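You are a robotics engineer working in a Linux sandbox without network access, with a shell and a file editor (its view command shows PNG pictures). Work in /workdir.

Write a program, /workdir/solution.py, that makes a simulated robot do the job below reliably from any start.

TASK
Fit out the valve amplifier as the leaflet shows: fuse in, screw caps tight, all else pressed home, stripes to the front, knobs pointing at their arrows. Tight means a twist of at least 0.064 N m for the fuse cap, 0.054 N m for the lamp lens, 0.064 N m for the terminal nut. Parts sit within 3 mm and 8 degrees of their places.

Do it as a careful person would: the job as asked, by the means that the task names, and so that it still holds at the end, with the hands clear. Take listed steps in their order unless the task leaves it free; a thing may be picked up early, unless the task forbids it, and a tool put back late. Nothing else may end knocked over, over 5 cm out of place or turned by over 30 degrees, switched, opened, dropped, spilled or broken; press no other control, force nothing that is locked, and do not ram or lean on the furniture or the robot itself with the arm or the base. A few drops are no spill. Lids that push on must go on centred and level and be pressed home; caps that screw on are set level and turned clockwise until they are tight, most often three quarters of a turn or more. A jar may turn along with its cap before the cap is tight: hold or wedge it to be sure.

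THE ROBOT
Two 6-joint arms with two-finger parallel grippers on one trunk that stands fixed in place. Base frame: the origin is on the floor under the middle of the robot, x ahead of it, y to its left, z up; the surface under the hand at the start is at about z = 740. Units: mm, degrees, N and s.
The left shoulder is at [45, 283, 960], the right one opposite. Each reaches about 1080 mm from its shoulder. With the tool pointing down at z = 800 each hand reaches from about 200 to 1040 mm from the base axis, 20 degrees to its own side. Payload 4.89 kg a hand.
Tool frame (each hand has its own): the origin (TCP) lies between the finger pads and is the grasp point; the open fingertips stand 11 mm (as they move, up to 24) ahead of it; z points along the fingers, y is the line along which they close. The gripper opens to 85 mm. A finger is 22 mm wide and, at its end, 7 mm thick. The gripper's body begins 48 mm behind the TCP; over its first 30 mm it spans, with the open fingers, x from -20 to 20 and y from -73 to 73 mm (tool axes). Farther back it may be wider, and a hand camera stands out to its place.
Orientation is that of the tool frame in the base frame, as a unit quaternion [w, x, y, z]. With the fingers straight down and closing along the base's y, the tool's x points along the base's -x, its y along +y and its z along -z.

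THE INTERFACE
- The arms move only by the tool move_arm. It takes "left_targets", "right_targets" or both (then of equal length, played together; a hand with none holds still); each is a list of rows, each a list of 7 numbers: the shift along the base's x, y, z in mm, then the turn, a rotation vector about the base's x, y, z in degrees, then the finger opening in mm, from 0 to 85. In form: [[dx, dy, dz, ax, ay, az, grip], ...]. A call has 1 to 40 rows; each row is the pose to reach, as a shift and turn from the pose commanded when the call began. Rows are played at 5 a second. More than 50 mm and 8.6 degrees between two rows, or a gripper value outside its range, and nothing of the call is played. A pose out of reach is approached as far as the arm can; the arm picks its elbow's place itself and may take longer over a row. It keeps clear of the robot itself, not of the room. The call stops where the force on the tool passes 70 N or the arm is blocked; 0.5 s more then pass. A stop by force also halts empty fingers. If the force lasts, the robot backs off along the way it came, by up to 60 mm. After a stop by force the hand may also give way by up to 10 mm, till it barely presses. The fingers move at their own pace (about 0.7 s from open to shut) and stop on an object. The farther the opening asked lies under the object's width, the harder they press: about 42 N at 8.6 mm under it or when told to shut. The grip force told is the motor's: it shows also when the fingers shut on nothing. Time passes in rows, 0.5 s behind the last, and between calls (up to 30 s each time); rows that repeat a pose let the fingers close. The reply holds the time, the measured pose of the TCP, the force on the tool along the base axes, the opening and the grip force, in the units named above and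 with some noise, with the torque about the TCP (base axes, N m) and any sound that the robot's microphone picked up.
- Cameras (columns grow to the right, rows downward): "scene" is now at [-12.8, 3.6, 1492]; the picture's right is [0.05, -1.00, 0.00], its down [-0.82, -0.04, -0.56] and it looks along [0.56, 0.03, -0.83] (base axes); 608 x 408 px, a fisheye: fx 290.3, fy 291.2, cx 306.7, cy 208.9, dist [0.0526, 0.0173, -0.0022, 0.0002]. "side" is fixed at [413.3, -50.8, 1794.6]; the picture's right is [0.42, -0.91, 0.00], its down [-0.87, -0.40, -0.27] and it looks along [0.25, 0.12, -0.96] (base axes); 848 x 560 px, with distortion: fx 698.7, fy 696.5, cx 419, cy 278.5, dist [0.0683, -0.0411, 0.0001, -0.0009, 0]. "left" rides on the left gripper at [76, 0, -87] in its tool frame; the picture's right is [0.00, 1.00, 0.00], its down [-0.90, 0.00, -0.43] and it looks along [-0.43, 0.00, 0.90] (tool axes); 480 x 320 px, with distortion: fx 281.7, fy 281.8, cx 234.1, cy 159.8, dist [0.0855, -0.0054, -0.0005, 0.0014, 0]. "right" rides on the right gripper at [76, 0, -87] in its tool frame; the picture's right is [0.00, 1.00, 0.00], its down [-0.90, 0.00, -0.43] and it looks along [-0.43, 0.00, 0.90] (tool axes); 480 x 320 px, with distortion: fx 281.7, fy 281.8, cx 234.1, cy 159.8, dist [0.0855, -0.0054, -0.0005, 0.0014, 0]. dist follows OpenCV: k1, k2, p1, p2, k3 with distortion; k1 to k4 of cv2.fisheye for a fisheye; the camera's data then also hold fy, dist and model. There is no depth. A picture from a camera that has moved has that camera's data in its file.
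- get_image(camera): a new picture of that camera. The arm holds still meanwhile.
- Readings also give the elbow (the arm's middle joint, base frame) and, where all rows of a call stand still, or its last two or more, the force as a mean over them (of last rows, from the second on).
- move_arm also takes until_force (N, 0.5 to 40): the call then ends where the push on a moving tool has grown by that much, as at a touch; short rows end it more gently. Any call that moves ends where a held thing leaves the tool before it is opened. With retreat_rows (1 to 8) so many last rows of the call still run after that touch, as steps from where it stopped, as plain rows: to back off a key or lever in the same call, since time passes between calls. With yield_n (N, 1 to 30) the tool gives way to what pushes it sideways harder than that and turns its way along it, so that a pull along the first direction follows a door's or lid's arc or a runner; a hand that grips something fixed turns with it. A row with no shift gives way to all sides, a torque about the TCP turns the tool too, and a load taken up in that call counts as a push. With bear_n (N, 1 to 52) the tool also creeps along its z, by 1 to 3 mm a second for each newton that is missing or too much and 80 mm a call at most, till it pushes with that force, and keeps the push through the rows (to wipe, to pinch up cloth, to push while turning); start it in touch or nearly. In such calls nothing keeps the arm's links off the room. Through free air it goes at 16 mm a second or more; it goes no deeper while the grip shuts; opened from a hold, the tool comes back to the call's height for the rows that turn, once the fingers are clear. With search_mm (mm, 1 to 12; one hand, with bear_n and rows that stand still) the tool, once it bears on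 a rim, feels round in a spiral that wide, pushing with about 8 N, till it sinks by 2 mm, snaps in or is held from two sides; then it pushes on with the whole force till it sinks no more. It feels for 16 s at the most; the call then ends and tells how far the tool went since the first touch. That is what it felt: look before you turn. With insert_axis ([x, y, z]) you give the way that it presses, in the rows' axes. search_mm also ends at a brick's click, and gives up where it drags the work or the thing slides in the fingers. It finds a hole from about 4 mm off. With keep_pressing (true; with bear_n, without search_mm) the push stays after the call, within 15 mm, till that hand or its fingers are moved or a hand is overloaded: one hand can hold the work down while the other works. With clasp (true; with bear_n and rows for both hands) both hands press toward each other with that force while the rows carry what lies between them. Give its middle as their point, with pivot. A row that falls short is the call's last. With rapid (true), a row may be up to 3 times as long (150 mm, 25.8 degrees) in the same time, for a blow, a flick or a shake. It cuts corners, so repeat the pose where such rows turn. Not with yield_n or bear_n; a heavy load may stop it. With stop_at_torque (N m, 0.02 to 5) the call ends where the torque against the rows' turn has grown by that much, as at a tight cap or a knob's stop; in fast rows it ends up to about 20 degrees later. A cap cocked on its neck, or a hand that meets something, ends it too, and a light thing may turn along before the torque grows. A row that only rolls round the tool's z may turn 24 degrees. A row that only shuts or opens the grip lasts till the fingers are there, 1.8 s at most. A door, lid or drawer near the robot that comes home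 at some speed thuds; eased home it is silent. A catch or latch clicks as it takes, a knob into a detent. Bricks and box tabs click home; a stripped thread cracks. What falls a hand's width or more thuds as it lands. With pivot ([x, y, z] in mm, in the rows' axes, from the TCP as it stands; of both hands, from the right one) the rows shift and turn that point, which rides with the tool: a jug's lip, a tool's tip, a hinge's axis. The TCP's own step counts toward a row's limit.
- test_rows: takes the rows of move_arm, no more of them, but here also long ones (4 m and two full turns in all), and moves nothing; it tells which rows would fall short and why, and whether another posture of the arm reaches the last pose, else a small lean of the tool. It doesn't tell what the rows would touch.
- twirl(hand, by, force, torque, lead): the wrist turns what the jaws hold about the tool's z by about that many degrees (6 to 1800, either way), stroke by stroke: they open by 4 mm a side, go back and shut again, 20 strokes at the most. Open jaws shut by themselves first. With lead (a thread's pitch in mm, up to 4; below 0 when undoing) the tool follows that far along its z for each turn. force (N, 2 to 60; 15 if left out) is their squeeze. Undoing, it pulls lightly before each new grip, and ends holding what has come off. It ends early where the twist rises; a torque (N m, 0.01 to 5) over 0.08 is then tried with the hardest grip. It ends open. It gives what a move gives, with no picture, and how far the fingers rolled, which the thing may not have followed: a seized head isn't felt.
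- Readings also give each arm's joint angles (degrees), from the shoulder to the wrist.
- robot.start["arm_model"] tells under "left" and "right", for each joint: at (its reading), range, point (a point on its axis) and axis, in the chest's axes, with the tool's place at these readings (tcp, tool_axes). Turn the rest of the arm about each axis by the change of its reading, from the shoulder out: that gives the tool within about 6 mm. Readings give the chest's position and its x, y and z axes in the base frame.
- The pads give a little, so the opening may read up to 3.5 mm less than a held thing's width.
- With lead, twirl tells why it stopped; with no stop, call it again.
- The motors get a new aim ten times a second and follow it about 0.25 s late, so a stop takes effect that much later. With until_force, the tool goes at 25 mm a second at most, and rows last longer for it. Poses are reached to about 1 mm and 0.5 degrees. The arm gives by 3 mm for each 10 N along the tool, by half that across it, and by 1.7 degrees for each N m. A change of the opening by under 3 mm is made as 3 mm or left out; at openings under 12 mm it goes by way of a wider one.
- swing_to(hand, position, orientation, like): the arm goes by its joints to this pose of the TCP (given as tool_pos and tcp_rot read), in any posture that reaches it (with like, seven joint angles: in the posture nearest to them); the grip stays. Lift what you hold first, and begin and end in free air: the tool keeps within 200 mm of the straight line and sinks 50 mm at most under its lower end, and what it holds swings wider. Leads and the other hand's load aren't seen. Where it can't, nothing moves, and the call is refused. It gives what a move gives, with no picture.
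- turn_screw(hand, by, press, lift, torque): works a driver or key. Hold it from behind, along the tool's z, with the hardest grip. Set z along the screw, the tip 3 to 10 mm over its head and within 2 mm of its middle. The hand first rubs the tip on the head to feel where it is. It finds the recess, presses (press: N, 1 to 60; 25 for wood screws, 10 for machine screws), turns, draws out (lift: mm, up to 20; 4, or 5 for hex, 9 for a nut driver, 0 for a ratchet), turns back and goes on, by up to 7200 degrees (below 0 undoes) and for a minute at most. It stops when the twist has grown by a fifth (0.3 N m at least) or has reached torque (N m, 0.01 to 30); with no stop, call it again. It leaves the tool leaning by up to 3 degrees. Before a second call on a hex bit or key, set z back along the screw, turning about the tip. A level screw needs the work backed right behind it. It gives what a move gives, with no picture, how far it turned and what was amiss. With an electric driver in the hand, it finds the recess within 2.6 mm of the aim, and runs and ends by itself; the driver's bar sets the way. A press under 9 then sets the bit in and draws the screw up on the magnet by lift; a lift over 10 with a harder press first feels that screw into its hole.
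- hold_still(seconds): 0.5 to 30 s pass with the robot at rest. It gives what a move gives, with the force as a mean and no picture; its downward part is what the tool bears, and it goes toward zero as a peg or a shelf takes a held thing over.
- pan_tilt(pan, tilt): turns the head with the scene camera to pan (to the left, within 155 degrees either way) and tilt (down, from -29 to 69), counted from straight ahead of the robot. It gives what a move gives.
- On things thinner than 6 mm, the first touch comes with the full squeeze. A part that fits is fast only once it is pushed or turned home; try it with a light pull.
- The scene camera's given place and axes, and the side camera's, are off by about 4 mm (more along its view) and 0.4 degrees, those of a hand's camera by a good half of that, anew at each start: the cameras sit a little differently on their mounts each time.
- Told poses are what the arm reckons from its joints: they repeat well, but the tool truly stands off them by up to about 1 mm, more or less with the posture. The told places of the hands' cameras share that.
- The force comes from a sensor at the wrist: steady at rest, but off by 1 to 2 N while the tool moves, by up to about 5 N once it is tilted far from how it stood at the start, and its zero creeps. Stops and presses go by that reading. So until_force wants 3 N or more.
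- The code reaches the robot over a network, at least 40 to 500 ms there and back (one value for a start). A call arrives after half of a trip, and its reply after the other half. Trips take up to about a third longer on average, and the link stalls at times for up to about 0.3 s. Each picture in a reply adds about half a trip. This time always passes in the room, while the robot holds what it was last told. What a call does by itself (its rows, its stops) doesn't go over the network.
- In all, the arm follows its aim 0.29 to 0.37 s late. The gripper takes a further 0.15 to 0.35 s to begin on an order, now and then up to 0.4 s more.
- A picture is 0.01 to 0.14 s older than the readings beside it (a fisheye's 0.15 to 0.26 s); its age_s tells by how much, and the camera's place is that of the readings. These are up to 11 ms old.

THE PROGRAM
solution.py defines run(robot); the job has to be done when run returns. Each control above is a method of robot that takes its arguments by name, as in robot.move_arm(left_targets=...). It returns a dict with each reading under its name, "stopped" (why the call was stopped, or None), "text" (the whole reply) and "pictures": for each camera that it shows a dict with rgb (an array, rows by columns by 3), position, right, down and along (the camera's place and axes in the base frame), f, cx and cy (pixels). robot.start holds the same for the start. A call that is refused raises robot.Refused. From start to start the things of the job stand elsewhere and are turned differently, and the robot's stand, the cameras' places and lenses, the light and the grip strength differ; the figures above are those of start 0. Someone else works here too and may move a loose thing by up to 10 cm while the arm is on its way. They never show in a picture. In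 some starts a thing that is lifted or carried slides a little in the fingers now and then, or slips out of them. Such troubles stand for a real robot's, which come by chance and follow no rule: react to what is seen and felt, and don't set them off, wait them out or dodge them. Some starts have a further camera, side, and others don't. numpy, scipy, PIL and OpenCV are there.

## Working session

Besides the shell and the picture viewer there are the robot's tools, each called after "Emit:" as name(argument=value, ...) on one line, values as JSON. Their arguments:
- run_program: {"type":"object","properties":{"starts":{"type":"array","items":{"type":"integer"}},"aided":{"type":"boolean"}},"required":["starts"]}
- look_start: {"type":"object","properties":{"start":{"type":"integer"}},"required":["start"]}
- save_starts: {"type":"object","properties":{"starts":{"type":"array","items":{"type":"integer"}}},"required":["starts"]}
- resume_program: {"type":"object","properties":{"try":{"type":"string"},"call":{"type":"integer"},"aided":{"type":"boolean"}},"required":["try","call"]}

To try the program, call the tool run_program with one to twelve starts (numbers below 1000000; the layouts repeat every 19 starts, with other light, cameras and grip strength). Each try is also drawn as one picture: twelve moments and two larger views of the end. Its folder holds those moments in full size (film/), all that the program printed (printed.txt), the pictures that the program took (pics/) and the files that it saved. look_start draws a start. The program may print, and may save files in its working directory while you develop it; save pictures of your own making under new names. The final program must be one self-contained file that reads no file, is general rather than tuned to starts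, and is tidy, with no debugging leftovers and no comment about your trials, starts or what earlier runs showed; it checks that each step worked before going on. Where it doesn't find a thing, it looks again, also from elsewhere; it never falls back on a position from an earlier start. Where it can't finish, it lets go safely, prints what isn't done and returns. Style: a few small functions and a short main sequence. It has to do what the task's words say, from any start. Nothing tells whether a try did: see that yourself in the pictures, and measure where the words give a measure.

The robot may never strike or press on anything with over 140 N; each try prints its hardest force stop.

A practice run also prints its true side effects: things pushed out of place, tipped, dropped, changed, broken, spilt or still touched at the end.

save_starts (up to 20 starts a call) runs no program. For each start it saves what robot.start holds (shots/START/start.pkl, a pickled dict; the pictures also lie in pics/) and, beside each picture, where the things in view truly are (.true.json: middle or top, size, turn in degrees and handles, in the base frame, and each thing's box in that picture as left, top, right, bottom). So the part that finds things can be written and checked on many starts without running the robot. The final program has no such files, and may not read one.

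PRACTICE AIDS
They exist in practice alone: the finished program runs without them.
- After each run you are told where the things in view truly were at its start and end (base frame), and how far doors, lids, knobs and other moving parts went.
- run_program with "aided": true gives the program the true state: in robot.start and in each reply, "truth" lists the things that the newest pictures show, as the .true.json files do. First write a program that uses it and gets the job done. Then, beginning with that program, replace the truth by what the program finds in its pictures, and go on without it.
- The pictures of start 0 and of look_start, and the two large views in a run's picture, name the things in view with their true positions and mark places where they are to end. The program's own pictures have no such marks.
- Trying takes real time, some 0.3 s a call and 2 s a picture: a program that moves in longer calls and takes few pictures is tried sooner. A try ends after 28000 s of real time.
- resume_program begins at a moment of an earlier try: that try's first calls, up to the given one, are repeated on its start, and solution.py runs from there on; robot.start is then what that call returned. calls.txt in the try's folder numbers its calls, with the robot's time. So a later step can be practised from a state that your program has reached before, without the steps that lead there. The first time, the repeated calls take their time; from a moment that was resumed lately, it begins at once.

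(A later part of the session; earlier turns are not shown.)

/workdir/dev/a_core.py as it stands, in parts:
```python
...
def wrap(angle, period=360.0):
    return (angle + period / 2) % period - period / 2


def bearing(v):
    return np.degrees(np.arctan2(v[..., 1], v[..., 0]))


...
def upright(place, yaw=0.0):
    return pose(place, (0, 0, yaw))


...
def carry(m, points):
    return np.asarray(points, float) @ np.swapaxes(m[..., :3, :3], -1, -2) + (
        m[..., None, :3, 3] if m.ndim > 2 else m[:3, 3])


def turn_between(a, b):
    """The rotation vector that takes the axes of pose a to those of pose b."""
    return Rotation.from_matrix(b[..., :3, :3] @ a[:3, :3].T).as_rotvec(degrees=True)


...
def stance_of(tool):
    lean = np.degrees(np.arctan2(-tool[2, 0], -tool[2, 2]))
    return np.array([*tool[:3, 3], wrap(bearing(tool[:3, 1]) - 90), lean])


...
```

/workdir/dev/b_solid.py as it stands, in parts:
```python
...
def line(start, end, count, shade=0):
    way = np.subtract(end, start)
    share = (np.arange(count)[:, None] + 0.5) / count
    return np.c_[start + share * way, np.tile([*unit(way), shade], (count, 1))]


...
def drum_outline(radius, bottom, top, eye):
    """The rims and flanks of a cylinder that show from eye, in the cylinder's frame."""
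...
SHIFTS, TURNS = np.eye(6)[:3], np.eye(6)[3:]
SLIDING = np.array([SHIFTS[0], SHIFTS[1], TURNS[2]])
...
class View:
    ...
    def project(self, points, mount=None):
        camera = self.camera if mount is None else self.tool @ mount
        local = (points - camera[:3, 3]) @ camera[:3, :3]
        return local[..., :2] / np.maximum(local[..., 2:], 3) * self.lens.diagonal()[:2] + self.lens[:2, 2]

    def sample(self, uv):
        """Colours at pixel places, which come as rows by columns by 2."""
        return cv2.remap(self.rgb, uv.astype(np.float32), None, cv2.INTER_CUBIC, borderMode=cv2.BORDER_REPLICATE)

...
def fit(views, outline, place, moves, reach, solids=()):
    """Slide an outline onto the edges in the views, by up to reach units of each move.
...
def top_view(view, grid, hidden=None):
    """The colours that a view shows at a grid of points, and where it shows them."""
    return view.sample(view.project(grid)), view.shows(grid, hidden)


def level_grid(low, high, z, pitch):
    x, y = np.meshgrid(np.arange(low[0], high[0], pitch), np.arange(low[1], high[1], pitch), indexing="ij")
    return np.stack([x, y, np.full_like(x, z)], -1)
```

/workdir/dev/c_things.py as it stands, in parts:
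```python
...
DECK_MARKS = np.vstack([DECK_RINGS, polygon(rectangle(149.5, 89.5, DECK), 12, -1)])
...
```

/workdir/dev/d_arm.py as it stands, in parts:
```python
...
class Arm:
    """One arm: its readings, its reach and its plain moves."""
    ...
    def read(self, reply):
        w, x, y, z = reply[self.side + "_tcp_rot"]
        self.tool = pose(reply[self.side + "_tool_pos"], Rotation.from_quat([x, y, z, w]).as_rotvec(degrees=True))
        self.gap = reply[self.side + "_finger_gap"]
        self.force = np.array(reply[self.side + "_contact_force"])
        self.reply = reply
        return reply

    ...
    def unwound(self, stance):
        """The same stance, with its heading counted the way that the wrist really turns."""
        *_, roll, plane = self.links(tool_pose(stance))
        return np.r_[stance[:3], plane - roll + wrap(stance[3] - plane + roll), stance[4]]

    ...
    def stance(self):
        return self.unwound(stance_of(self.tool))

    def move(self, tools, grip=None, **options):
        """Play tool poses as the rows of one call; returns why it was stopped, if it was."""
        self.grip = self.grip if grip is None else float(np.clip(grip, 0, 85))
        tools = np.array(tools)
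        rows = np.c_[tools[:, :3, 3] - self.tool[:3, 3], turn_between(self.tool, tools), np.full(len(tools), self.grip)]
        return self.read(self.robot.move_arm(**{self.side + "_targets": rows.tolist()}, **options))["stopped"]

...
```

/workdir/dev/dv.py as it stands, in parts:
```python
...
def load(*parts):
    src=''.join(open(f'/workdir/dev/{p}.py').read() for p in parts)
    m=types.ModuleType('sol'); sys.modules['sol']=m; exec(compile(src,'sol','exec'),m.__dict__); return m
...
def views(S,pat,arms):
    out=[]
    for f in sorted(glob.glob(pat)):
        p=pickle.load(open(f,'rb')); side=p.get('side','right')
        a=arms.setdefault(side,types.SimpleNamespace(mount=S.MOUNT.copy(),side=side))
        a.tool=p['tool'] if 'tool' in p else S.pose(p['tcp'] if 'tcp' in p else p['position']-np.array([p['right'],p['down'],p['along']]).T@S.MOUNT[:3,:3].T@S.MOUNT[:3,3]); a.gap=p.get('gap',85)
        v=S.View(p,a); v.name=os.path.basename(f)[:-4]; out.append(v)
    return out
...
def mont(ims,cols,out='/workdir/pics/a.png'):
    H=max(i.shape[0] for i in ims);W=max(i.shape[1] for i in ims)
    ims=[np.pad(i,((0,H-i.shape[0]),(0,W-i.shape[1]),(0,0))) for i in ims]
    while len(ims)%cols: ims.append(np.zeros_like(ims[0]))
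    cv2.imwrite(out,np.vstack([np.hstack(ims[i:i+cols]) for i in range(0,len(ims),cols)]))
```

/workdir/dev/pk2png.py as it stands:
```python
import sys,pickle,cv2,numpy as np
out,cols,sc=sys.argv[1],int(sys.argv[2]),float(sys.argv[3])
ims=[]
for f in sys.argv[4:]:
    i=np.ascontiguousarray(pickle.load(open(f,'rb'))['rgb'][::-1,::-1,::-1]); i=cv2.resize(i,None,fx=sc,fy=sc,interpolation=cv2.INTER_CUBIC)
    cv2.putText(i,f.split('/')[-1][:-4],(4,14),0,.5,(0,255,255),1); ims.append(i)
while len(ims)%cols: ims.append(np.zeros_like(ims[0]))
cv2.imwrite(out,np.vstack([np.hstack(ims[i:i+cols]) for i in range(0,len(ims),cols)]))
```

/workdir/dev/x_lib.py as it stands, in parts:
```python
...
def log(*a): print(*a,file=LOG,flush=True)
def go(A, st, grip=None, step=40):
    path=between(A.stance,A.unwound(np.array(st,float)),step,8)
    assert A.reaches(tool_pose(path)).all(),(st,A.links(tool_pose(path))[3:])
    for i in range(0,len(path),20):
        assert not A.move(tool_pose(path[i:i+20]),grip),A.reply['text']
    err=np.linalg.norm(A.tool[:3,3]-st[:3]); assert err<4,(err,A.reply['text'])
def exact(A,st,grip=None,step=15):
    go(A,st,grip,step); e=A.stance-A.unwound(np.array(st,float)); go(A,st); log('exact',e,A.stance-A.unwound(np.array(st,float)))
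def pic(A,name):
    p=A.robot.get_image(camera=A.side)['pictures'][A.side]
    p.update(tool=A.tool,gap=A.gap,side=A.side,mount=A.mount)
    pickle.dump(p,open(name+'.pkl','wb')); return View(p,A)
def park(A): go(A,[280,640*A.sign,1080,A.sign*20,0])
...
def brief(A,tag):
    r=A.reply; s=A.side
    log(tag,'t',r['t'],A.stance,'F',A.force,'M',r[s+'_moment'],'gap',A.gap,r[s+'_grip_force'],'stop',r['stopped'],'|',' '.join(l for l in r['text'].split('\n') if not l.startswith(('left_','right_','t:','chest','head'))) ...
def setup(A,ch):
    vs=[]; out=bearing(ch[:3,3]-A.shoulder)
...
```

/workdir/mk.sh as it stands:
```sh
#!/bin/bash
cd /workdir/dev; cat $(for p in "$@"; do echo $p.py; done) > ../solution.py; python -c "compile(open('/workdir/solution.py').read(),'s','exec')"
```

View /workdir/pics/a.png

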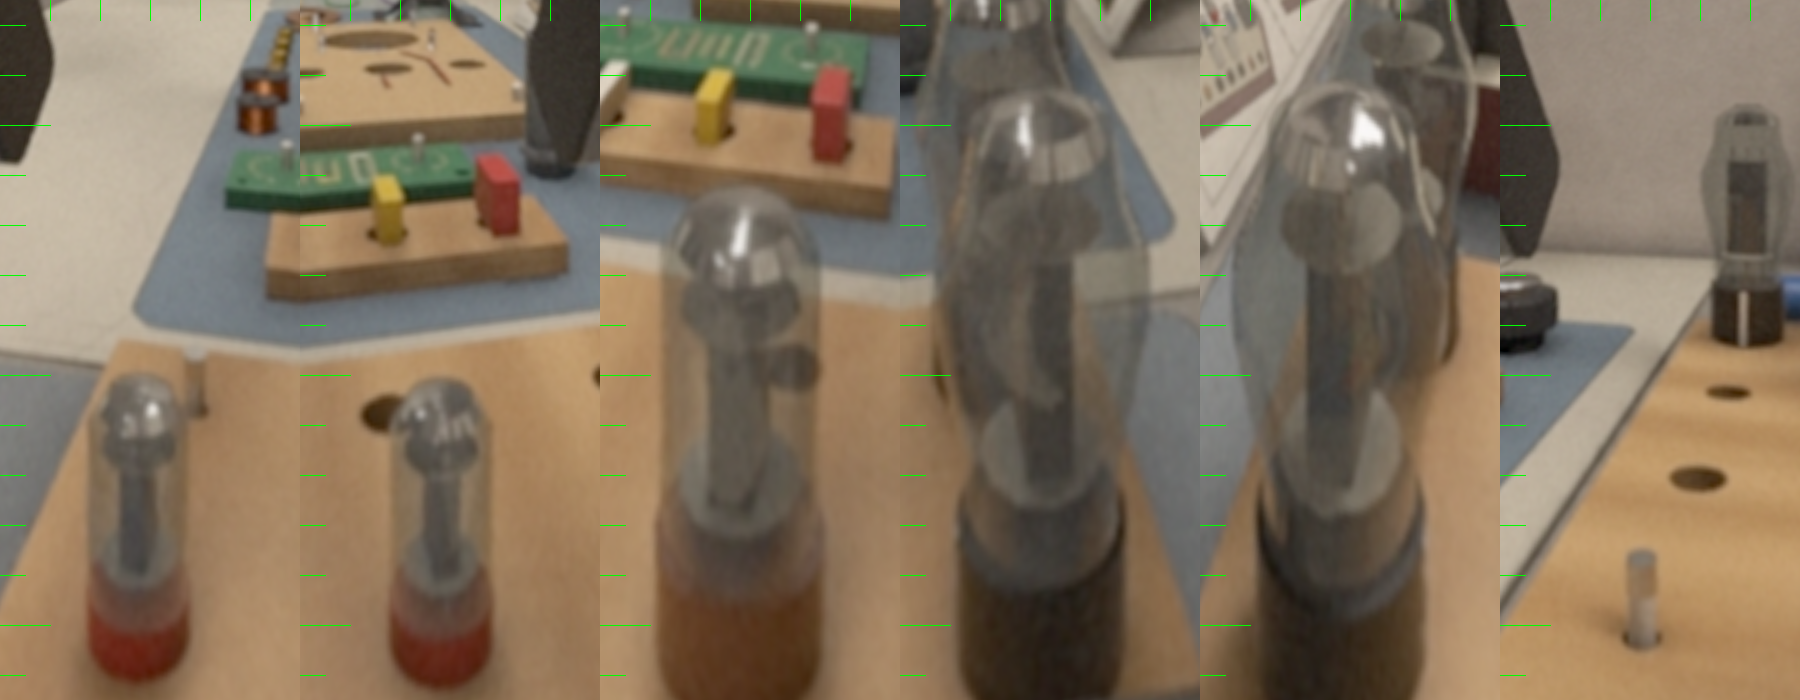

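```bash
cd /workdir/dev && cat >> x_lib.py <<'EOF'
DR={'fuse':[(3.1,0,32)],'fuse cap':[(9.3,0,26)],'lens':[(8.8,0,9)],'nut':[(8,0,15)],'knob':[(11.3,0,17)],'capacitor':[(13.5,0,54)],'can':[(15,0,58)],'driver':[(10.3,0,8)],'rectifier':[(17,0,20)],'output':[(17,0,24)]}
def outl(name): return lambda eye: np.vstack([drum_outline(*d,eye) for d in DR[name]])
def start(robot,cal):
    L,R=Arm(robot,'left'),Arm(robot,'right'); c=pickle.load(open(cal,'rb'))
    for A in (L,R): A.mount,A.ch=c[A.side]; A.grip=min(85,A.gap)
    return L,R
def over(A,p,h,z=960,grip=None):
    s=A.stance
    if np.linalg.norm(s[:2]-p[:2])>60 and s[2]<z: go(A,[*s[:2],z,s[3],s[4]])
    if np.linalg.norm(s[:2]-p[:2])>60: go(A,[*p[:2],max(z,p[2]),h,0],grip)
    go(A,[*p[:3],h,0],grip)
def spot(A,name,place,hs,tag,up=75,moves=SHIFTS[:2]):
    vs=[]
    for h in hs:
        over(A,place[:3,3]+[0,0,up],h,grip=85); vs.append(pic(A,f'{tag}_{h}'))
    per=[fit([v],outl(name),place,moves,4) for v in vs]
    p,q,n=fit(vs,outl(name),place,moves,4); log(tag,'fit',p[:3,3],q,n,[(x[0]-p)[:3,3] for x in per]); return p
def refit(A,tag):
    v=pic(A,tag); p,q,n=fit([v],lambda e:DECK_MARKS,A.ch,SLIDING*[[1],[1],[.3]],3); log(tag,'chassis',(p-A.ch)[:3,3],wrap(bearing(p[:3,0])-bearing(A.ch[:3,0])),q,n); return p if n>40 else A.ch
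def still(A,grip=None,n=3):
    A.grip=A.grip if grip is None else grip
    A.read(A.robot.move_arm(**{A.side+'_targets':[[0,0,0,0,0,0,A.grip]]*n}))
def steps(A,dz,n,limit=25):
    still(A); f0=np.array(A.reply[A.side+'_mean force'])
    for i in range(n):
        A.read(A.robot.move_arm(**{A.side+'_targets':[[0,0,dz,0,0,0,A.grip]]*3}))
        f=np.array(A.reply[A.side+'_mean force'])-f0; log('   ',A.tool[:3,3],f)
        if abs(f[2])>limit: break
def rel(A,d,n=1,**o):
    A.read(A.robot.move_arm(**{A.side+'_targets':[[*(np.array(d)*(i+1)/n),0,0,0,A.grip] for i in range(n)]},**o))
def tw(A,**o):
    A.read(A.robot.twirl(hand=A.side,**o)); brief(A,f'twirl {o}'); A.grip=min(85,A.gap)
EOF
cat > x_b.py <<'EOF'
def run(robot):
    L,R=start(robot,'/workdir/runs/009_start0/cal.pkl')
    A=L
    over(A,np.array([430,150,780]),0,grip=20); go(A,[430,150,768,0,0]); log('table'); steps(A,-1,12,8)
    p=spot(A,'fuse',upright([595,334,744]),(-90,0),'fuse',up=110)
    exact(A,[*p[:2,3],766+23,0,0],20); still(A,0,6); brief(A,'grip')
    rel(A,(0,0,30),3); pic(A,'fuse_held')
    s=carry(A.ch,(-128,-62,72)); over(A,s+[0,0,80],0); ch=refit(A,'fuse_ch'); s=carry(ch,(-128,-62,72))
    exact(A,[*s[:2],s[2]+45+3,0,0]); pic(A,'fuse_over'); steps(A,-1.5,22,10)
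    still(A,20,5); rel(A,(0,0,40),3); pic(A,'fuse_in')
    still(A,0,5); rel(A,(0,0,-50),10,until_force=6); brief(A,'touch fuse'); steps(A,-1,6,18); rel(A,(0,0,60),3)
    go(A,[*A.stance[:2],1000,0,0]); park(A)
    A=R
    p=spot(A,'fuse cap',upright([751,-163,740]),(90,0),'fcap',up=90)
    exact(A,[*p[:2,3],740+10+23,0,0],35); still(A,0,6); brief(A,'grip')
    rel(A,(0,0,30),3); pic(A,'fcap_held')
    s=carry(A.ch,(-128,-62,72)); over(A,s+[0,0,80],0); ch=refit(A,'fcap_ch'); s=carry(ch,(-128,-62,72))
    exact(A,[*s[:2],s[2]+33+15,0,0]); pic(A,'fcap_over'); steps(A,-1.5,22,8)
    tw(A,by=720,force=15,torque=0.08,lead=1.5); pic(A,'fcap_on')
    rel(A,(0,0,60),3); pic(A,'fcap_on2')
EOF
../mk.sh a_core b_solid c_things d_arm x_lib x_b
```

```text
(no output)
```

Emit:
resume_program(try="009_start0", call=34)

```text
start 0: the program ran to its end; ended at 267 s after 110 calls; force stops 0; side effects: none; picture: runs/010_start0/film.png
truly, at the start (base frame, mm): amplifier chassis middle [644.0, 51.0, 793.0], turned -106.0 degrees; cartridge fuse middle [595.0, 334.0, 760.0], turned 90.0 degrees; output valve middle [805.0, 266.0, 807.0], turned 90.0 degrees; output valve middle [805.0, 334.0, 807.0], turned 90.0 degrees; rectifier valve middle [735.0, 266.0, 796.0], turned 90.0 degrees; driver valve middle [595.0, 266.0, 780.0], turned 90.0 degrees; driver valve middle [665.0, 266.0, 780.0], turned 90.0 degrees; filter capacitor middle [807.0, 73.0, 754.0], turned 50.0 degrees; filter capacitor middle [506.0, 273.0, 754.0], turned 125.0 degrees; screening can middle [923.0, -148.0, 755.0], turned 147.0 degrees; screening can middle [606.0, -193.0, 755.0], turned -46.0 degrees; pointer knob middle [803.0, -140.0, 748.0], turned 160.0 degrees; pointer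 knob middle [691.0, -284.0, 748.0], turned -111.0 degrees; pointer knob middle [804.0, -208.0, 748.0], turned -62.0 degrees; fuse cap middle [751.0, -163.0, 753.0], turned -111.0 degrees; lamp lens middle [831.0, -46.0, 749.0], turned 180.0 degrees
truly, at the end (base frame, mm): amplifier chassis middle [644.0, 51.0, 793.0], turned -106.0 degrees; cartridge fuse middle [620.0, 191.0, 808.0], turned 90.0 degrees; output valve middle [805.0, 266.0, 807.0], turned 90.0 degrees; output valve middle [805.0, 334.0, 807.0], turned 90.0 degrees; rectifier valve middle [735.0, 266.0, 796.0], turned 90.0 degrees; driver valve middle [595.0, 266.0, 780.0], turned 90.0 degrees; driver valve middle [665.0, 266.0, 780.0], turned 90.0 degrees; filter capacitor middle [807.0, 73.0, 754.0], turned 50.0 degrees; filter capacitor middle [506.0, 273.0, 754.0], turned 125.0 degrees; screening can middle [923.0, -148.0, 755.0], turned 147.0 degrees; screening can middle [606.0, -193.0, 755.0], turned -46.0 degrees; pointer knob middle [803.0, -140.0, 748.0], turned 160.0 degrees; pointer knob middle [691.0, -284.0, 748.0], turned -111.0 degrees; pointer knob middle [804.0, -208.0, 748.0], turned -62.0 degrees; fuse cap middle [620.0, 191.0, 815.0], turned -104.0 degrees; lamp lens middle [831.0, -46.0, 749.0], turned 180.0 degrees
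```

```bash
cd /workdir && R=runs/010_start0; cat $R/log.txt | cut -c1-420; python dev/pk2png.py pics/a.png 4 1 $R/fuse_held.pkl $R/fuse_ch.pkl $R/fuse_over.pkl $R/fuse_in.pkl $R/fcap_held.pkl $R/fcap_over.pkl $R/fcap_on.pkl $R/fcap_on2.pkl
```

```text
table
    [430.2 150.4 767.2] [-0.13 -0.42  0.09]
    [430.1 150.5 766.1] [-0.42 -0.48  0.07]
    [430.1 150.5 765. ] [-0.43 -0.49  0.09]
    [430.  150.5 764.1] [-0.13 -0.81  0.02]
    [430.  150.5 762.9] [-0.48 -0.74  0.4 ]
    [429.9 150.5 762.1] [-0.27 -0.28  0.14]
    [429.8 150.4 761.2] [-0.59 -0.45  0.04]
    [429.8 150.7 760.1] [-0.78 -0.21 -0.27]
    [429.8 150.6 759. ] [-0.6  -0.39  0.35]
    [429.9 150.6 757.6] [-0.69 -0.62  0.16]
    [429.8 150.6 757. ] [-0.36 -0.43  0.13]
    [430.  150.7 756. ] [-0.61 -0.48 -0.01]
fuse fit [594.29 333.48 744.  ] 0.40826780631426896 114 [array([ 0.09, -0.27,  0.  ]), array([0.13, 0.02, 0.  ])]
exact [0.21 0.62 0.1  0.   0.  ] [ 0.21 -0.58  0.1  -0.    0.11]
grip t 99.1 [594.5  332.8  789.    -0.     0.11] F [-0.3  0.1 -0.1] M [-0.01, -0.04, 0.01] gap 6.3 40.6 stop None | left joints allow a turn about the tool's z of: [170.0, -180.0]
fuse_ch chassis [ 0.25 -0.05  0.  ] 0.009035696929316828 0.843759639819694 148
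exact [-0.22 -0.56 -0.1  -0.11 -0.  ] [-0.32  0.24 -0.2   0.    0.  ]
    [619.2 191.3 859.2] [ 0.37  0.12 -0.2 ]
    [619.4 191.4 857.2] [ 0.48  0.4  -0.18]
    [619.4 191.5 856.1] [ 0.49 -0.05 -0.13]
    [619.5 191.3 854. ] [0.38 0.26 0.04]
    [619.3 191.2 853.2] [0.56 0.23 0.17]
    [619.5 191.2 850.9] [ 0.16  0.45 -0.52]
    [619.6 191.2 849.9] [ 0.42  0.7  -0.61]
    [619.3 191.3 848.2] [ 0.58  0.56 -0.22]
    [619.4 191.4 847.1] [0.62 0.53 0.2 ]
    [619.5 191.2 845.3] [ 0.67  0.63 -0.37]
    [619.4 191.2 844. ] [ 0.89  0.54 -0.32]
    [619.4 191.2 842.2] [ 0.4   0.58 -0.26]
    [619.6 191.3 840.9] [0.54 0.24 0.01]
    [619.5 191.1 839. ] [0.77 0.2  0.1 ]
    [619.7 191.  838. ] [1.09 0.1  0.  ]
    [619.4 191.1 837.1] [0.81 0.1  1.5 ]
    [619.4 191.1 837.1] [0.31 0.18 5.14]
    [619.5 191.1 837.1] [-0.17  0.3   7.4 ]
    [619.7 191.  837. ] [-1.15  0.57 11.86]
touch fuse t 141.8 [620.  191.5 848.1  -0.   -0. ] F [0.  0.9 0.5] M [-0.09, 0.03, 0.01] gap 0.0 31.9 stop stopped in row 7 (left hand): the force on the tool changed by as much as was asked; the commanded pose now lies on the row's line, as far along as the tool got | left joints allow a turn about the tool's z of: [180.0, -160.0] stopped in row 7 (left hand): the force on the tool changed by as much as was asked; t
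    [620.2 190.6 848.3] [-0.63 -0.17  2.  ]
    [620.4 190.5 848.3] [-0.84 -0.07  4.34]
    [619.7 190.5 848.2] [-1.04  0.    6.52]
    [620.2 190.4 848.2] [-1.12  0.03  8.75]
    [620.4 190.4 848.2] [-2.61  0.54 11.14]
    [620.2 190.3 848.1] [-1.62  0.47 13.15]
fcap fit [ 750.89 -163.13  740.  ] 0.4165057222880394 109 [array([-0.5 , -0.16,  0.  ]), array([0.12, 0.04, 0.  ])]
exact [-0.19 -0.07 -0.2  -0.   -0.23] [-0.29 -0.17 -0.3  -0.    0.34]
grip t 172.0 [ 750.6  -163.3   773.     -0.      0.34] F [0.2 0.3 0.4] M [-0.05, 0.0, 0.02] gap 18.9 41.5 stop None | right joints allow a turn about the tool's z of: [160.0, -180.0]
fcap_ch chassis [-0.1   0.05  0.  ] 0.026115369313970405 0.7763591580541983 124
exact [ 0.11 -0.56 -0.11 -0.11 -0.11] [ 0.01  0.24 -0.11  0.46  0.35]
    [620.1 191.2 858.9] [-0.12  0.21  0.27]
    [619.8 191.3 857. ] [-0.34  0.22 -0.01]
    [620.1 191.4 855.9] [-0.34  0.27  0.17]
    [620.1 191.3 853.9] [-0.24  0.69  0.31]
    [620.1 191.2 852.9] [-0.45  0.55  0.28]
    [619.8 191.2 851.1] [-0.25  0.6  -0.05]
    [620.1 191.2 850. ] [-0.43  0.41  0.01]
    [619.8 191.6 848. ] [-0.22  0.71  0.36]
    [619.8 191.5 847. ] [-0.01  0.53  0.52]
    [619.7 191.4 845. ] [-0.06  0.85  0.32]
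    [619.8 191.3 844. ] [-0.22  0.77  0.52]
    [620.  191.6 841.8] [-0.24  0.43  0.36]
    [619.9 191.4 841. ] [-0.11  0.33  0.3 ]
    [620.3 191.3 839. ] [ 0.25 -0.2   0.03]
    [620.2 190.7 837.7] [-0.54 -1.28  0.18]
    [620.2 190.8 837.7] [-1.33 -3.48  2.05]
    [620.2 190.8 837.7] [-2.07 -4.27  5.68]
    [620.3 190.8 837.6] [-2.56 -4.69  7.56]
    [620.2 190.8 837.5] [-3.45 -5.35 11.24]
twirl {'by': 720, 'force': 15, 'torque': 0.08, 'lead': 1.5} t 265.3 [620.3  190.9  833.9    9.76   0.8 ] F [-0.1  0.2  0.1] M [-0.02, -0.01, 0.01] gap 28.0 0.1 stop the twist at the wrist rose to the torque asked for | fingers rolled: 670.0 strokes: 7 stopped: the twist at the wrist rose to the torque asked for
```

View /workdir/pics/a.png

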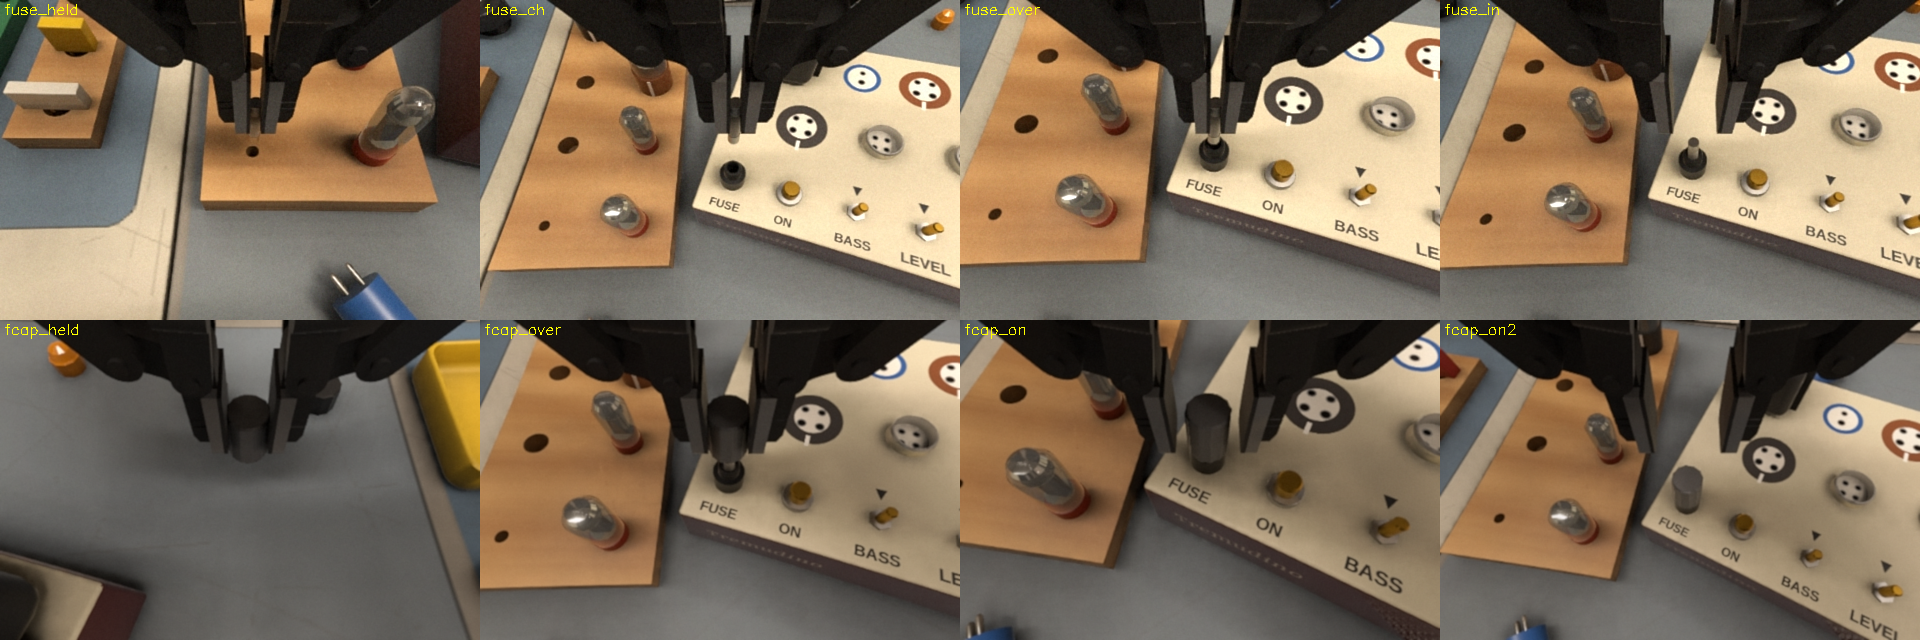

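```bash
cd /workdir/dev
cat >> dv.py <<'EOF'
def survey(S,s):
    cal=pickle.load(open('/workdir/dev/cal.pkl','rb')); arms={}
    vs=views(S,f'/workdir/runs/008_start{s}/s_*.pkl',arms)
    for k,a in arms.items(): a.mount=cal[s,k][0]
    return vs,cal[s,'left'][1],arms
def mosaic(S,vs,z=740,pitch=1.,low=(330,-560),high=(1080,560),hid=None):
    g=S.level_grid(low,high,z,pitch); acc=0;W=1e-12
    for i,v in enumerate(vs):
        c,m=S.top_view(v,g,None if hid is None else hid[i]); d=v.eye-g; w=m*(d[...,2]/np.linalg.norm(d,axis=-1))**30
        acc=acc+c*w[...,None]; W=W+w
    return acc/W[...,None],g
def show(im): return np.ascontiguousarray(im[::-1,::-1,::-1].clip(0,255).astype(np.uint8))
EOF
cat > t5.py <<'EOF'
from dv import *
S=load('a_core','b_solid','c_things')
vs,ch,_=survey(S,0); im,g=mosaic(S,vs); im=show(im)
for x in range(400,1080,100): cv2.putText(im,str(x),(2,1080-x),0,.4,(0,255,255)); cv2.line(im,(30,1080-x),(im.shape[1],1080-x),(0,120,0))
for y in range(-500,560,100): cv2.putText(im,str(y),(560-y,12),0,.4,(0,255,255)); cv2.line(im,(560-y,15),(560-y,750),(0,120,0))
mont([im],1)
EOF
python t5.py
```

```text
(no output)
```

View /workdir/pics/a.png

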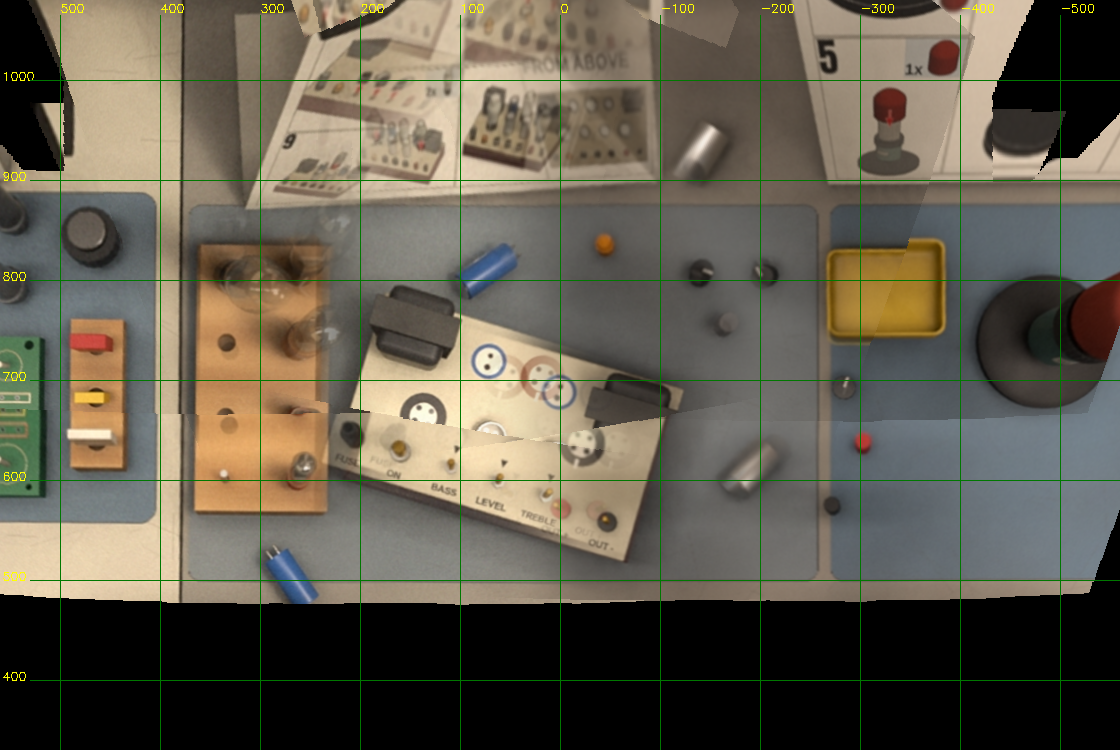

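```bash
cd /workdir/dev && python - <<'EOF'
s=open('d_arm.py').read()
s=s.replace("rows = np.c_[tools[:, :3, 3] - self.tool[:3, 3], turn_between(self.tool, tools), np.full(len(tools), self.grip)]","shifts = np.round(tools[:, :3, 3] - self.tool[:3, 3])\n        rows = np.c_[shifts, turn_between(self.tool, tools), np.full(len(tools), self.grip)]")
open('d_arm.py','w').write(s)
s=open('x_lib.py').read()
s=s.replace("' '.join(l for l in r['text'].split('\\n') if not l.startswith(('left_','right_','t:','chest','head')))","{k:v for k,v in r.items() if not k.startswith(('left','right','chest','head')) and k not in('t','text','stopped','pictures','truth')}").replace("r['stopped'],'|'","(r['stopped'] or '')[:90],'|'")
s=s.replace("log('   ',A.tool[:3,3],f)\n","out.append(f'{A.tool[2,3]:.1f}:{f[2]:.1f}'+(f'({f[0]:.0f},{f[1]:.0f})' if np.hypot(*f[:2])>1.5 else ''))\n").replace("def steps(A,dz,n,limit=25):\n","def steps(A,dz,n,limit=25):\n    out=[]\n").replace("        if abs(f[2])>limit: break\n","        if abs(f[2])>limit: break\n    log('   ',' '.join(out),A.tool[:2,3])\n")
s=s.replace("log('exact',e,A.stance-A.unwound(np.array(st,float)))","log('exact',A.stance-A.unwound(np.array(st,float)))")
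open('x_lib.py','w').write(s)
EOF
cat > x_c.py <<'EOF'
def run(robot):
    L,R=start(robot,'/workdir/runs/009_start0/cal.pkl')
    A=R
    for name,xy,tip,seat,top,tq in [('lens',(831,-46),3,(-87,-62),61,.1),('nut',(637,-303),4,(87,-62),68,.1),('nut',(574,-272),4,(128,-62),68,.12)]:
        tag=f'{name}{xy[0]}'
        p=spot(A,name,upright([*xy,740]),(90,0),tag,up=90)
        exact(A,[*p[:2,3],740+tip+24,0,0],35); still(A,0,6); brief(A,'grip')
        rel(A,(0,0,30),3); pic(A,tag+'_held')
        s=carry(A.ch,(*seat,top)); over(A,s+[0,0,80],0); ch=refit(A,tag+'_ch'); s=carry(ch,(*seat,top))
        exact(A,[*s[:2],s[2]+tip+24+2,0,0]); steps(A,-1,22,6)
        tw(A,by=1800,force=15,torque=tq,lead=1); tw(A,by=90,force=15,torque=tq,lead=1)
        rel(A,(0,0,60),3); pic(A,tag+'_on')
    cy=bearing(A.ch[:3,0])
    for xy,yaw,x,h in [((803,-140),160,-42,-30),((691,-284),-111,0,0),((804,-208),-62,42,30)]:
        tag=f'knob{x}'; tip=4
        p=spot(A,'knob',upright([*xy,740]),(90,h),tag,up=90)
        exact(A,[*p[:2,3],740+tip+24,h,0],38); still(A,0,6); brief(A,'grip')
        rel(A,(0,0,30),3); pic(A,tag+'_held'); h2=wrap(h+cy-yaw)
        s=carry(A.ch,(x,-62,65)); over(A,s+[0,0,80],h2); ch=refit(A,tag+'_ch'); s=carry(ch,(x,-62,65))
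        exact(A,[*s[:2],s[2]+tip+24+2,h2,0]); steps(A,-1,32,38); pic(A,tag+'_in')
        rel(A,(0,0,10),2); still(A,38,5); rel(A,(0,0,60),3); pic(A,tag+'_on')
EOF
../mk.sh a_core b_solid c_things d_arm x_lib x_c; tail -1 ../runs/010_start0/calls.txt
```

```text
144 266.7 s get_image
```

Emit:
resume_program(try="010_start0", call=144)

```text
start 0: the program ran to its end; ended at 853 s after 270 calls; force stops 0; side effects: none; picture: runs/011_start0/film.png
truly, at the start (base frame, mm): amplifier chassis middle [644.0, 51.0, 793.0], turned -106.0 degrees; cartridge fuse middle [595.0, 334.0, 760.0], turned 90.0 degrees; output valve middle [805.0, 266.0, 807.0], turned 90.0 degrees; output valve middle [805.0, 334.0, 807.0], turned 90.0 degrees; rectifier valve middle [735.0, 266.0, 796.0], turned 90.0 degrees; driver valve middle [595.0, 266.0, 780.0], turned 90.0 degrees; driver valve middle [665.0, 266.0, 780.0], turned 90.0 degrees; filter capacitor middle [807.0, 73.0, 754.0], turned 50.0 degrees; filter capacitor middle [506.0, 273.0, 754.0], turned 125.0 degrees; screening can middle [923.0, -148.0, 755.0], turned 147.0 degrees; screening can middle [606.0, -193.0, 755.0], turned -46.0 degrees; pointer knob middle [803.0, -140.0, 748.0], turned 160.0 degrees; pointer knob middle [691.0, -284.0, 748.0], turned -111.0 degrees; pointer knob middle [804.0, -208.0, 748.0], turned -62.0 degrees; fuse cap middle [751.0, -163.0, 753.0], turned -111.0 degrees; lamp lens middle [831.0, -46.0, 749.0], turned 180.0 degrees
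truly, at the end (base frame, mm): amplifier chassis middle [644.0, 51.0, 793.0], turned -106.0 degrees; cartridge fuse middle [620.0, 191.0, 808.0], turned 90.0 degrees; output valve middle [805.0, 266.0, 807.0], turned 90.0 degrees; output valve middle [805.0, 334.0, 807.0], turned 90.0 degrees; rectifier valve middle [735.0, 266.0, 796.0], turned 90.0 degrees; driver valve middle [595.0, 266.0, 780.0], turned 90.0 degrees; driver valve middle [665.0, 266.0, 780.0], turned 90.0 degrees; filter capacitor middle [807.0, 73.0, 754.0], turned 50.0 degrees; filter capacitor middle [506.0, 273.0, 754.0], turned 125.0 degrees; screening can middle [923.0, -148.0, 755.0], turned 147.0 degrees; screening can middle [606.0, -193.0, 755.0], turned -46.0 degrees; pointer knob middle [596.0, 109.0, 801.0], turned -97.0 degrees; pointer knob middle [584.0, 68.0, 801.0], turned -107.0 degrees; pointer knob middle [572.0, 28.0, 801.0], turned -121.0 degrees; fuse cap middle [620.0, 191.0, 815.0], turned -104.0 degrees; lamp lens middle [608.0, 152.0, 803.0], turned 167.0 degrees
```

```bash
cd /workdir && R=runs/011_start0; cat $R/log.txt | cut -c1-520; python dev/pk2png.py pics/a.png 4 1 $R/lens831_held.pkl $R/lens831_on.pkl $R/nut637_held.pkl $R/nut574_on.pkl $R/knob-42_held.pkl $R/knob-42_in.pkl $R/knob0_on.pkl $R/knob42_on.pkl
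```

```text
lens831 fit [831.17 -46.38 740.  ] 0.5615531164769996 93 [array([-0.33,  0.28,  0.  ]), array([ 0.26, -0.28,  0.  ])]
exact [-0.27  0.18 -0.2   0.34  0.  ]
grip t 280.7 [830.9  -46.2  766.8    0.34   0.  ] F [ 0.5 -0.4  0.2] M [0.03, 0.11, 0.02] gap 17.8 41.4 stop  | {}
lens831_ch chassis [-0.39 -0.    0.  ] 0.10845630970359821 0.6811256219409701 107
exact [ 0.27 -0.6   0.49 -0.23 -0.  ]
    830.1:0.2 828.7:0.5 827.6:0.6 826.8:0.3 825.7:0.2 824.6:0.3 823.3:0.1 823.3:2.9 823.3:4.9 823.3:6.8(-2,-1) [608.3 151.3]
twirl {'by': 1800, 'force': 15, 'torque': 0.1, 'lead': 1} t 363.5 [608.6  151.2  821.1   43.54  -0.04] F [-0.4 -0.5 -0.1] M [0.07, -0.07, 0.0] gap 26.2 0.1 stop the twist at the wrist rose to the torque asked for | {'fingers rolled': 710.0, 'strokes': 7}
twirl {'by': 90, 'force': 15, 'torque': 0.1, 'lead': 1} t 376.0 [608.5  151.2  821.1   35.02  -0.01] F [ 0.   0.1 -0.7] M [-0.01, -0.01, 0.04] gap 26.9 0.0 stop the twist at the wrist rose to the torque asked for | {'fingers rolled': 1.0, 'strokes': 2}
nut637 fit [ 632.37 -303.38  740.  ] 0.426107827854172 97 [array([-0.17,  0.62,  0.  ]), array([ 0.13, -0.31,  0.  ])]
exact [ 0.33 -0.62 -0.5  -0.    0.  ]
grip t 391.5 [ 632.6 -304.   767.5   -0.     0. ] F [-0.1  0.2  0. ] M [-0.03, -0.01, 0.03] gap 16.1 41.6 stop  | {}
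nut637_ch chassis [-0.51  0.09  0.  ] 0.022982142264794447 0.7484546274703281 136
exact [ 0.35  0.03 -0.01  0.   -0.11]
    836.8:0.0 836.2:0.1 834.8:0.1 834.0:0.3 832.8:0.3 832.0:0.3 830.9:0.4 829.8:0.3 828.9:0.3 827.5:-0.2 827.5:-0.6 827.5:2.9 827.5:5.2 827.5:7.5(-1,-1) [560.2 -15.4]
twirl {'by': 1800, 'force': 15, 'torque': 0.1, 'lead': 1} t 483.0 [ 559.6   -15.8   826.4  -119.33    0.69] F [ 0.2  0.1 -0.1] M [-0.02, 0.06, 0.01] gap 24.8 0.1 stop  | {'fingers rolled': 1020.0, 'strokes': 7}
twirl {'by': 90, 'force': 15, 'torque': 0.1, 'lead': 1} t 504.4 [559.9  -15.6  826.3  -89.52   0.57] F [-0.2 -0.5  0.3] M [0.05, -0.01, 0.03] gap 24.5 0.0 stop  | {'fingers rolled': 90.0, 'strokes': 2}
nut574 fit [ 571.47 -272.92  740.  ] 0.41311194477320523 97 [array([-0.04,  0.5 ,  0.  ]), array([ 0.59, -0.65,  0.  ])]
exact [ 0.33 -0.28  0.4  -0.34 -0.11]
grip t 522.7 [ 571.8  -273.2   768.4    -0.34   -0.11] F [-0.6 -0.3 -0.2] M [0.02, -0.04, 0.04] gap 15.7 42.1 stop  | {}
nut574_ch chassis [-0.86 -0.2   0.  ] -0.004740151423106909 0.7412226675347051 56
exact [-0.02 -0.48  0.19  0.   -0.11]
    837.6:-0.2 836.4:-0.2 835.7:-0.2 835.2:1.1 832.8:0.3(1,1) 832.1:-0.0 832.1:-0.1 830.1:-0.1 829.0:-0.1 828.6:0.3 828.6:1.5(3,3) 828.6:4.0(2,1) 828.6:6.1(2,3) [548.2 -54.7]
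twirl {'by': 1800, 'force': 15, 'torque': 0.12, 'lead': 1} t 612.5 [ 548.5   -54.3   826.4  -129.95    0.1 ] F [-0.1  0.  -0.6] M [-0.03, 0.01, 0.02] gap 24.5 0.1 stop  | {'fingers rolled': 1030.0, 'strokes': 7}
twirl {'by': 90, 'force': 15, 'torque': 0.12, 'lead': 1} t 633.4 [548.2  -54.7  826.   -99.98   0.24] F [-0.1 -0.3 -0.6] M [0.03, -0.02, 0.04] gap 24.1 0.1 stop  | {'fingers rolled': 90.0, 'strokes': 2}
knob-42 fit [ 802.26 -139.74  740.  ] 0.46683413641307525 102 [array([0.16, 0.19, 0.  ]), array([-0.36, -0.05,  0.  ])]
exact [ 0.24 -0.26  0.5   0.09  0.14]
grip t 652.5 [ 802.4  -140.1   768.5   -29.91   -0.2 ] F [-0.2 -0.2  0.1] M [0.04, -0.04, 0.0] gap 22.4 41.6 stop  | {}
knob-42_ch chassis [-0.47 -0.14  0.  ] 0.08751448224344927 0.8229201766606369 141
exact [ 0.01  0.12  0.79 -0.05  0.22]
    835.9:2.2 835.9:4.1 830.7:-3.2(3,0) 830.7:-3.5(3,0) 829.7:-2.5(2,0) 828.5:-2.4(2,0) 828.0:-2.4(2,0) 826.6:-1.8(2,0) 826.6:-1.3(2,0) 826.6:0.8(2,-0) 826.5:2.8 826.5:4.8 826.5:6.8 826.4:8.8(0,-2) 826.3:10.8(-0,-2) 825.5:11.5(0,-2) 825.5:13.1(-1,-3) 825.5:15.2(-2,-3) 825.5:17.2(-2,-3) 825.4:19.2(-2,-4) 825.4:21.2(-3,-4) 825.3:23.2(-3,-5) 825.3:25.1(-4,-5) 825.2:27.2(-4,-5) 825.0:28.5(-4,-3) 823.9:28.7(-4,-3) 822.7:28.5(-4,-3) 822.6:28.3(-4,-2) 821.2:28.3(-4,-3) 819.7:27.6(-4,-2) 819.4:27.7(-2,-2) 818.3:27.6(-2,-3)
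knob0 fit [ 690.99 -284.52  740.  ] 0.42820472602782156 100 [array([-0.13,  0.39,  0.  ]), array([ 0.41, -0.25,  0.  ])]
exact [-0.49 -0.18  0.3  -0.23 -0.  ]
grip t 725.2 [ 690.5  -284.6   768.4    -0.11   -0.  ] F [-0.3  0.   0.2] M [-0.01, -0.02, 0.06] gap 22.8 41.6 stop  | {}
knob0_ch chassis [-0.71 -0.04  0.  ] 0.09600548027103173 0.7829904658526352 138
exact [ 0.82 -0.45  0.19 -0.29 -0.34]
    834.3:0.2 833.4:0.2 832.2:0.4 831.1:0.1 831.0:2.1 830.8:4.5 829.0:3.4 827.4:0.6 826.1:0.5 825.2:0.4 824.0:0.4 823.6:1.2(-0,2) 822.3:0.7 821.6:0.5 821.5:2.7 821.5:4.7(-0,2) 821.4:7.1 821.4:8.9(-1,1) 821.3:11.0(-2,1) 821.3:13.1(-2,0) 821.2:15.2(-3,-0) 821.2:17.3(-3,-1) 820.2:18.1(-4,-0) 820.2:19.5(-4,-1) 820.1:21.5(-4,-1) 820.0:23.7(-5,-2) 820.0:25.7(-6,-2) 820.0:27.9(-6,-2) 820.0:30.0(-6,-3) 819.8:31.8(-7,-3) 819.0:32.0(-7,-3) 817.8:32.2(-7,-3) [584.2  68.2]
knob42 fit [ 804.27 -208.06  740.  ] 0.4498227613878891 100 [array([0.01, 0.39, 0.  ]), array([ 0.15, -0.21,  0.  ])]
exact [-0.27 -0.64  0.5  -0.2   0.16]
grip t 795.9 [ 803.9  -208.6   768.5    29.8     0.16] F [-0.5  0.  -0.4] M [0.0, -0.07, 0.03] gap 22.8 42.0 stop  | {}
knob42_ch chassis [-0.53  0.07  0.  ] -0.032798310297323496 0.806541797710634 138
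exact [-0.06  0.1  -0.11 -0.24 -0.21]
    833.7:-0.0 833.0:-0.1 831.6:-0.1 831.0:0.1 829.7:0.1 829.7:-0.1 828.1:-0.2 827.1:-0.5 826.1:-0.6 825.0:-0.3 824.0:-0.1 822.8:0.0 821.9:-0.2 821.5:1.0 821.4:2.6 821.4:4.8 821.4:7.0 821.3:9.2(-2,-1) 821.3:11.5(-3,-2) 821.2:13.1(-1,-2) 821.2:15.8(-3,-2) 820.3:16.0(-1,-3) 820.3:18.0(-4,-3) 820.3:20.2(-4,-3) 820.3:22.3(-5,-3) 820.2:24.5(-6,-4) 820.2:26.7(-6,-4) 820.2:28.7(-7,-5) 820.1:30.9(-7,-5) 819.6:32.3(-7,-5) 818.9:32.4(-7,-5) 817.6:32.6(-4,-5) [572.4  27.7]
```

View /workdir/pics/a.png

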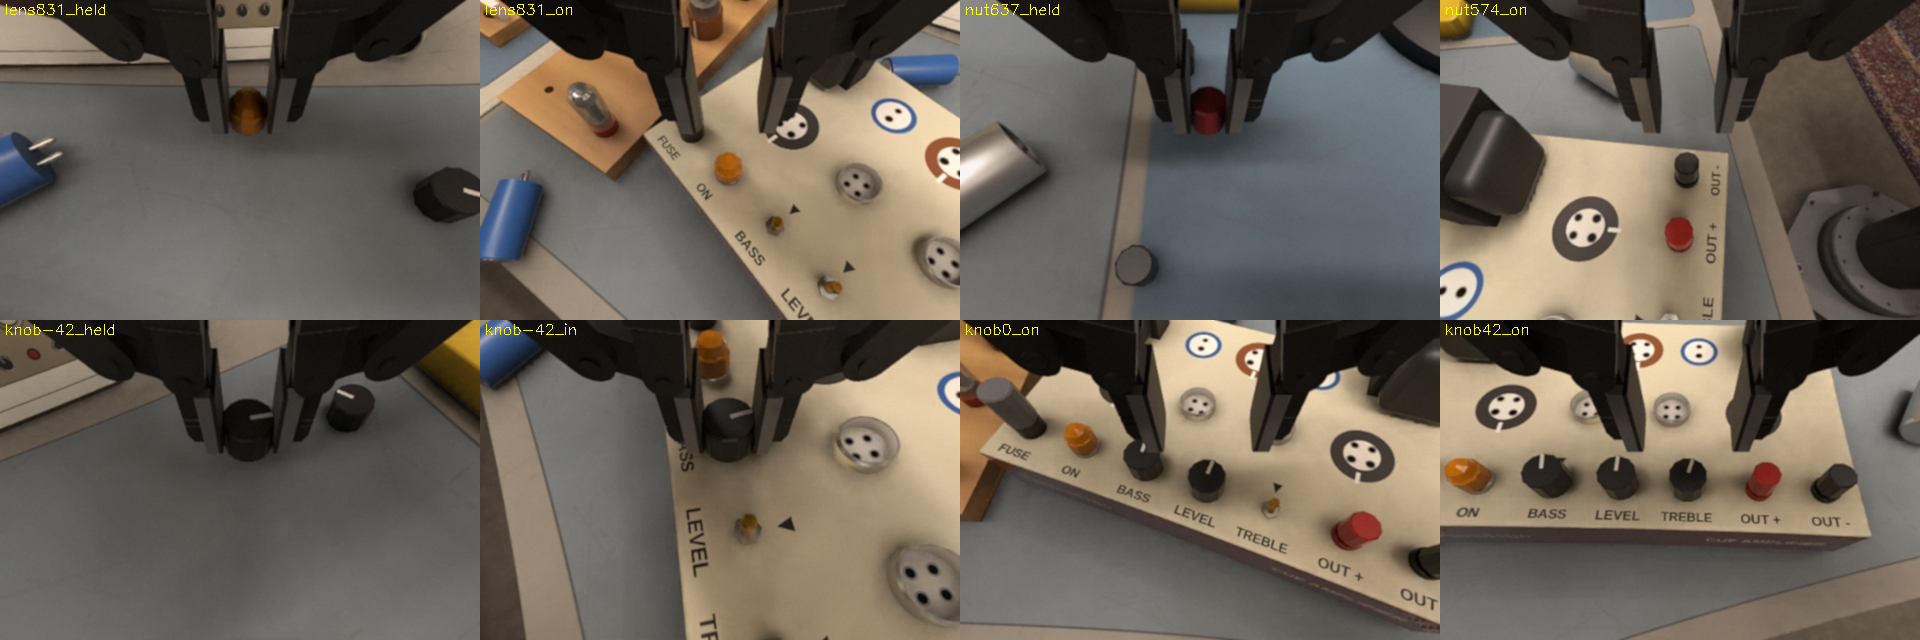

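```bash
cd /workdir/dev && cat >> dv.py <<'EOF'
def one(S,f):
    p=pickle.load(open(f,'rb')); v=views(S,f,{})[0]; v.arm.mount=p['mount']; return v
def rect(S,v,pl,half=16,k=8,gam=.6):
    g=S.level_grid((-half,-half),(half,half),0,1/k); im=v.sample(v.project(S.carry(pl,g)))
    im=show(255*(im.clip(0,255)/255)**gam); cv2.putText(im,v.name,(2,12),0,.45,(0,255,255)); n=half*k
    cv2.line(im,(n,0),(n,2*n),(0,200,0)); cv2.line(im,(0,n),(2*n,n),(0,200,0)); return im
EOF
cat > t6.py <<'EOF'
from dv import *
S=load('a_core','b_solid','c_things')
ims=[];R='/workdir/runs/011_start0/'
for x,xy,h in [(-42,(802.26,-139.74),-30),(0,(691,-284.5),0),(42,(804.27,-208.06),30)]:
    v=one(S,R+f'knob{x}_{h}.pkl'); ims.append(rect(S,v,S.upright([*xy,757],h)))
    for n,dz in (('held',-11.4),('ch',-11.4),('in',-8.5)):
        v=one(S,R+f'knob{x}_{n}.pkl'); st=S.stance_of(v.tool); ims.append(rect(S,v,S.upright(st[:3]+[0,0,dz],st[3])))
    v=one(S,R+f'knob{x}_on.pkl'); st=S.stance_of(v.tool); ims.append(rect(S,v,S.upright([*st[:2],809],st[3])))
mont(ims,5)
EOF
python t6.py
```

```text
(no output)
```

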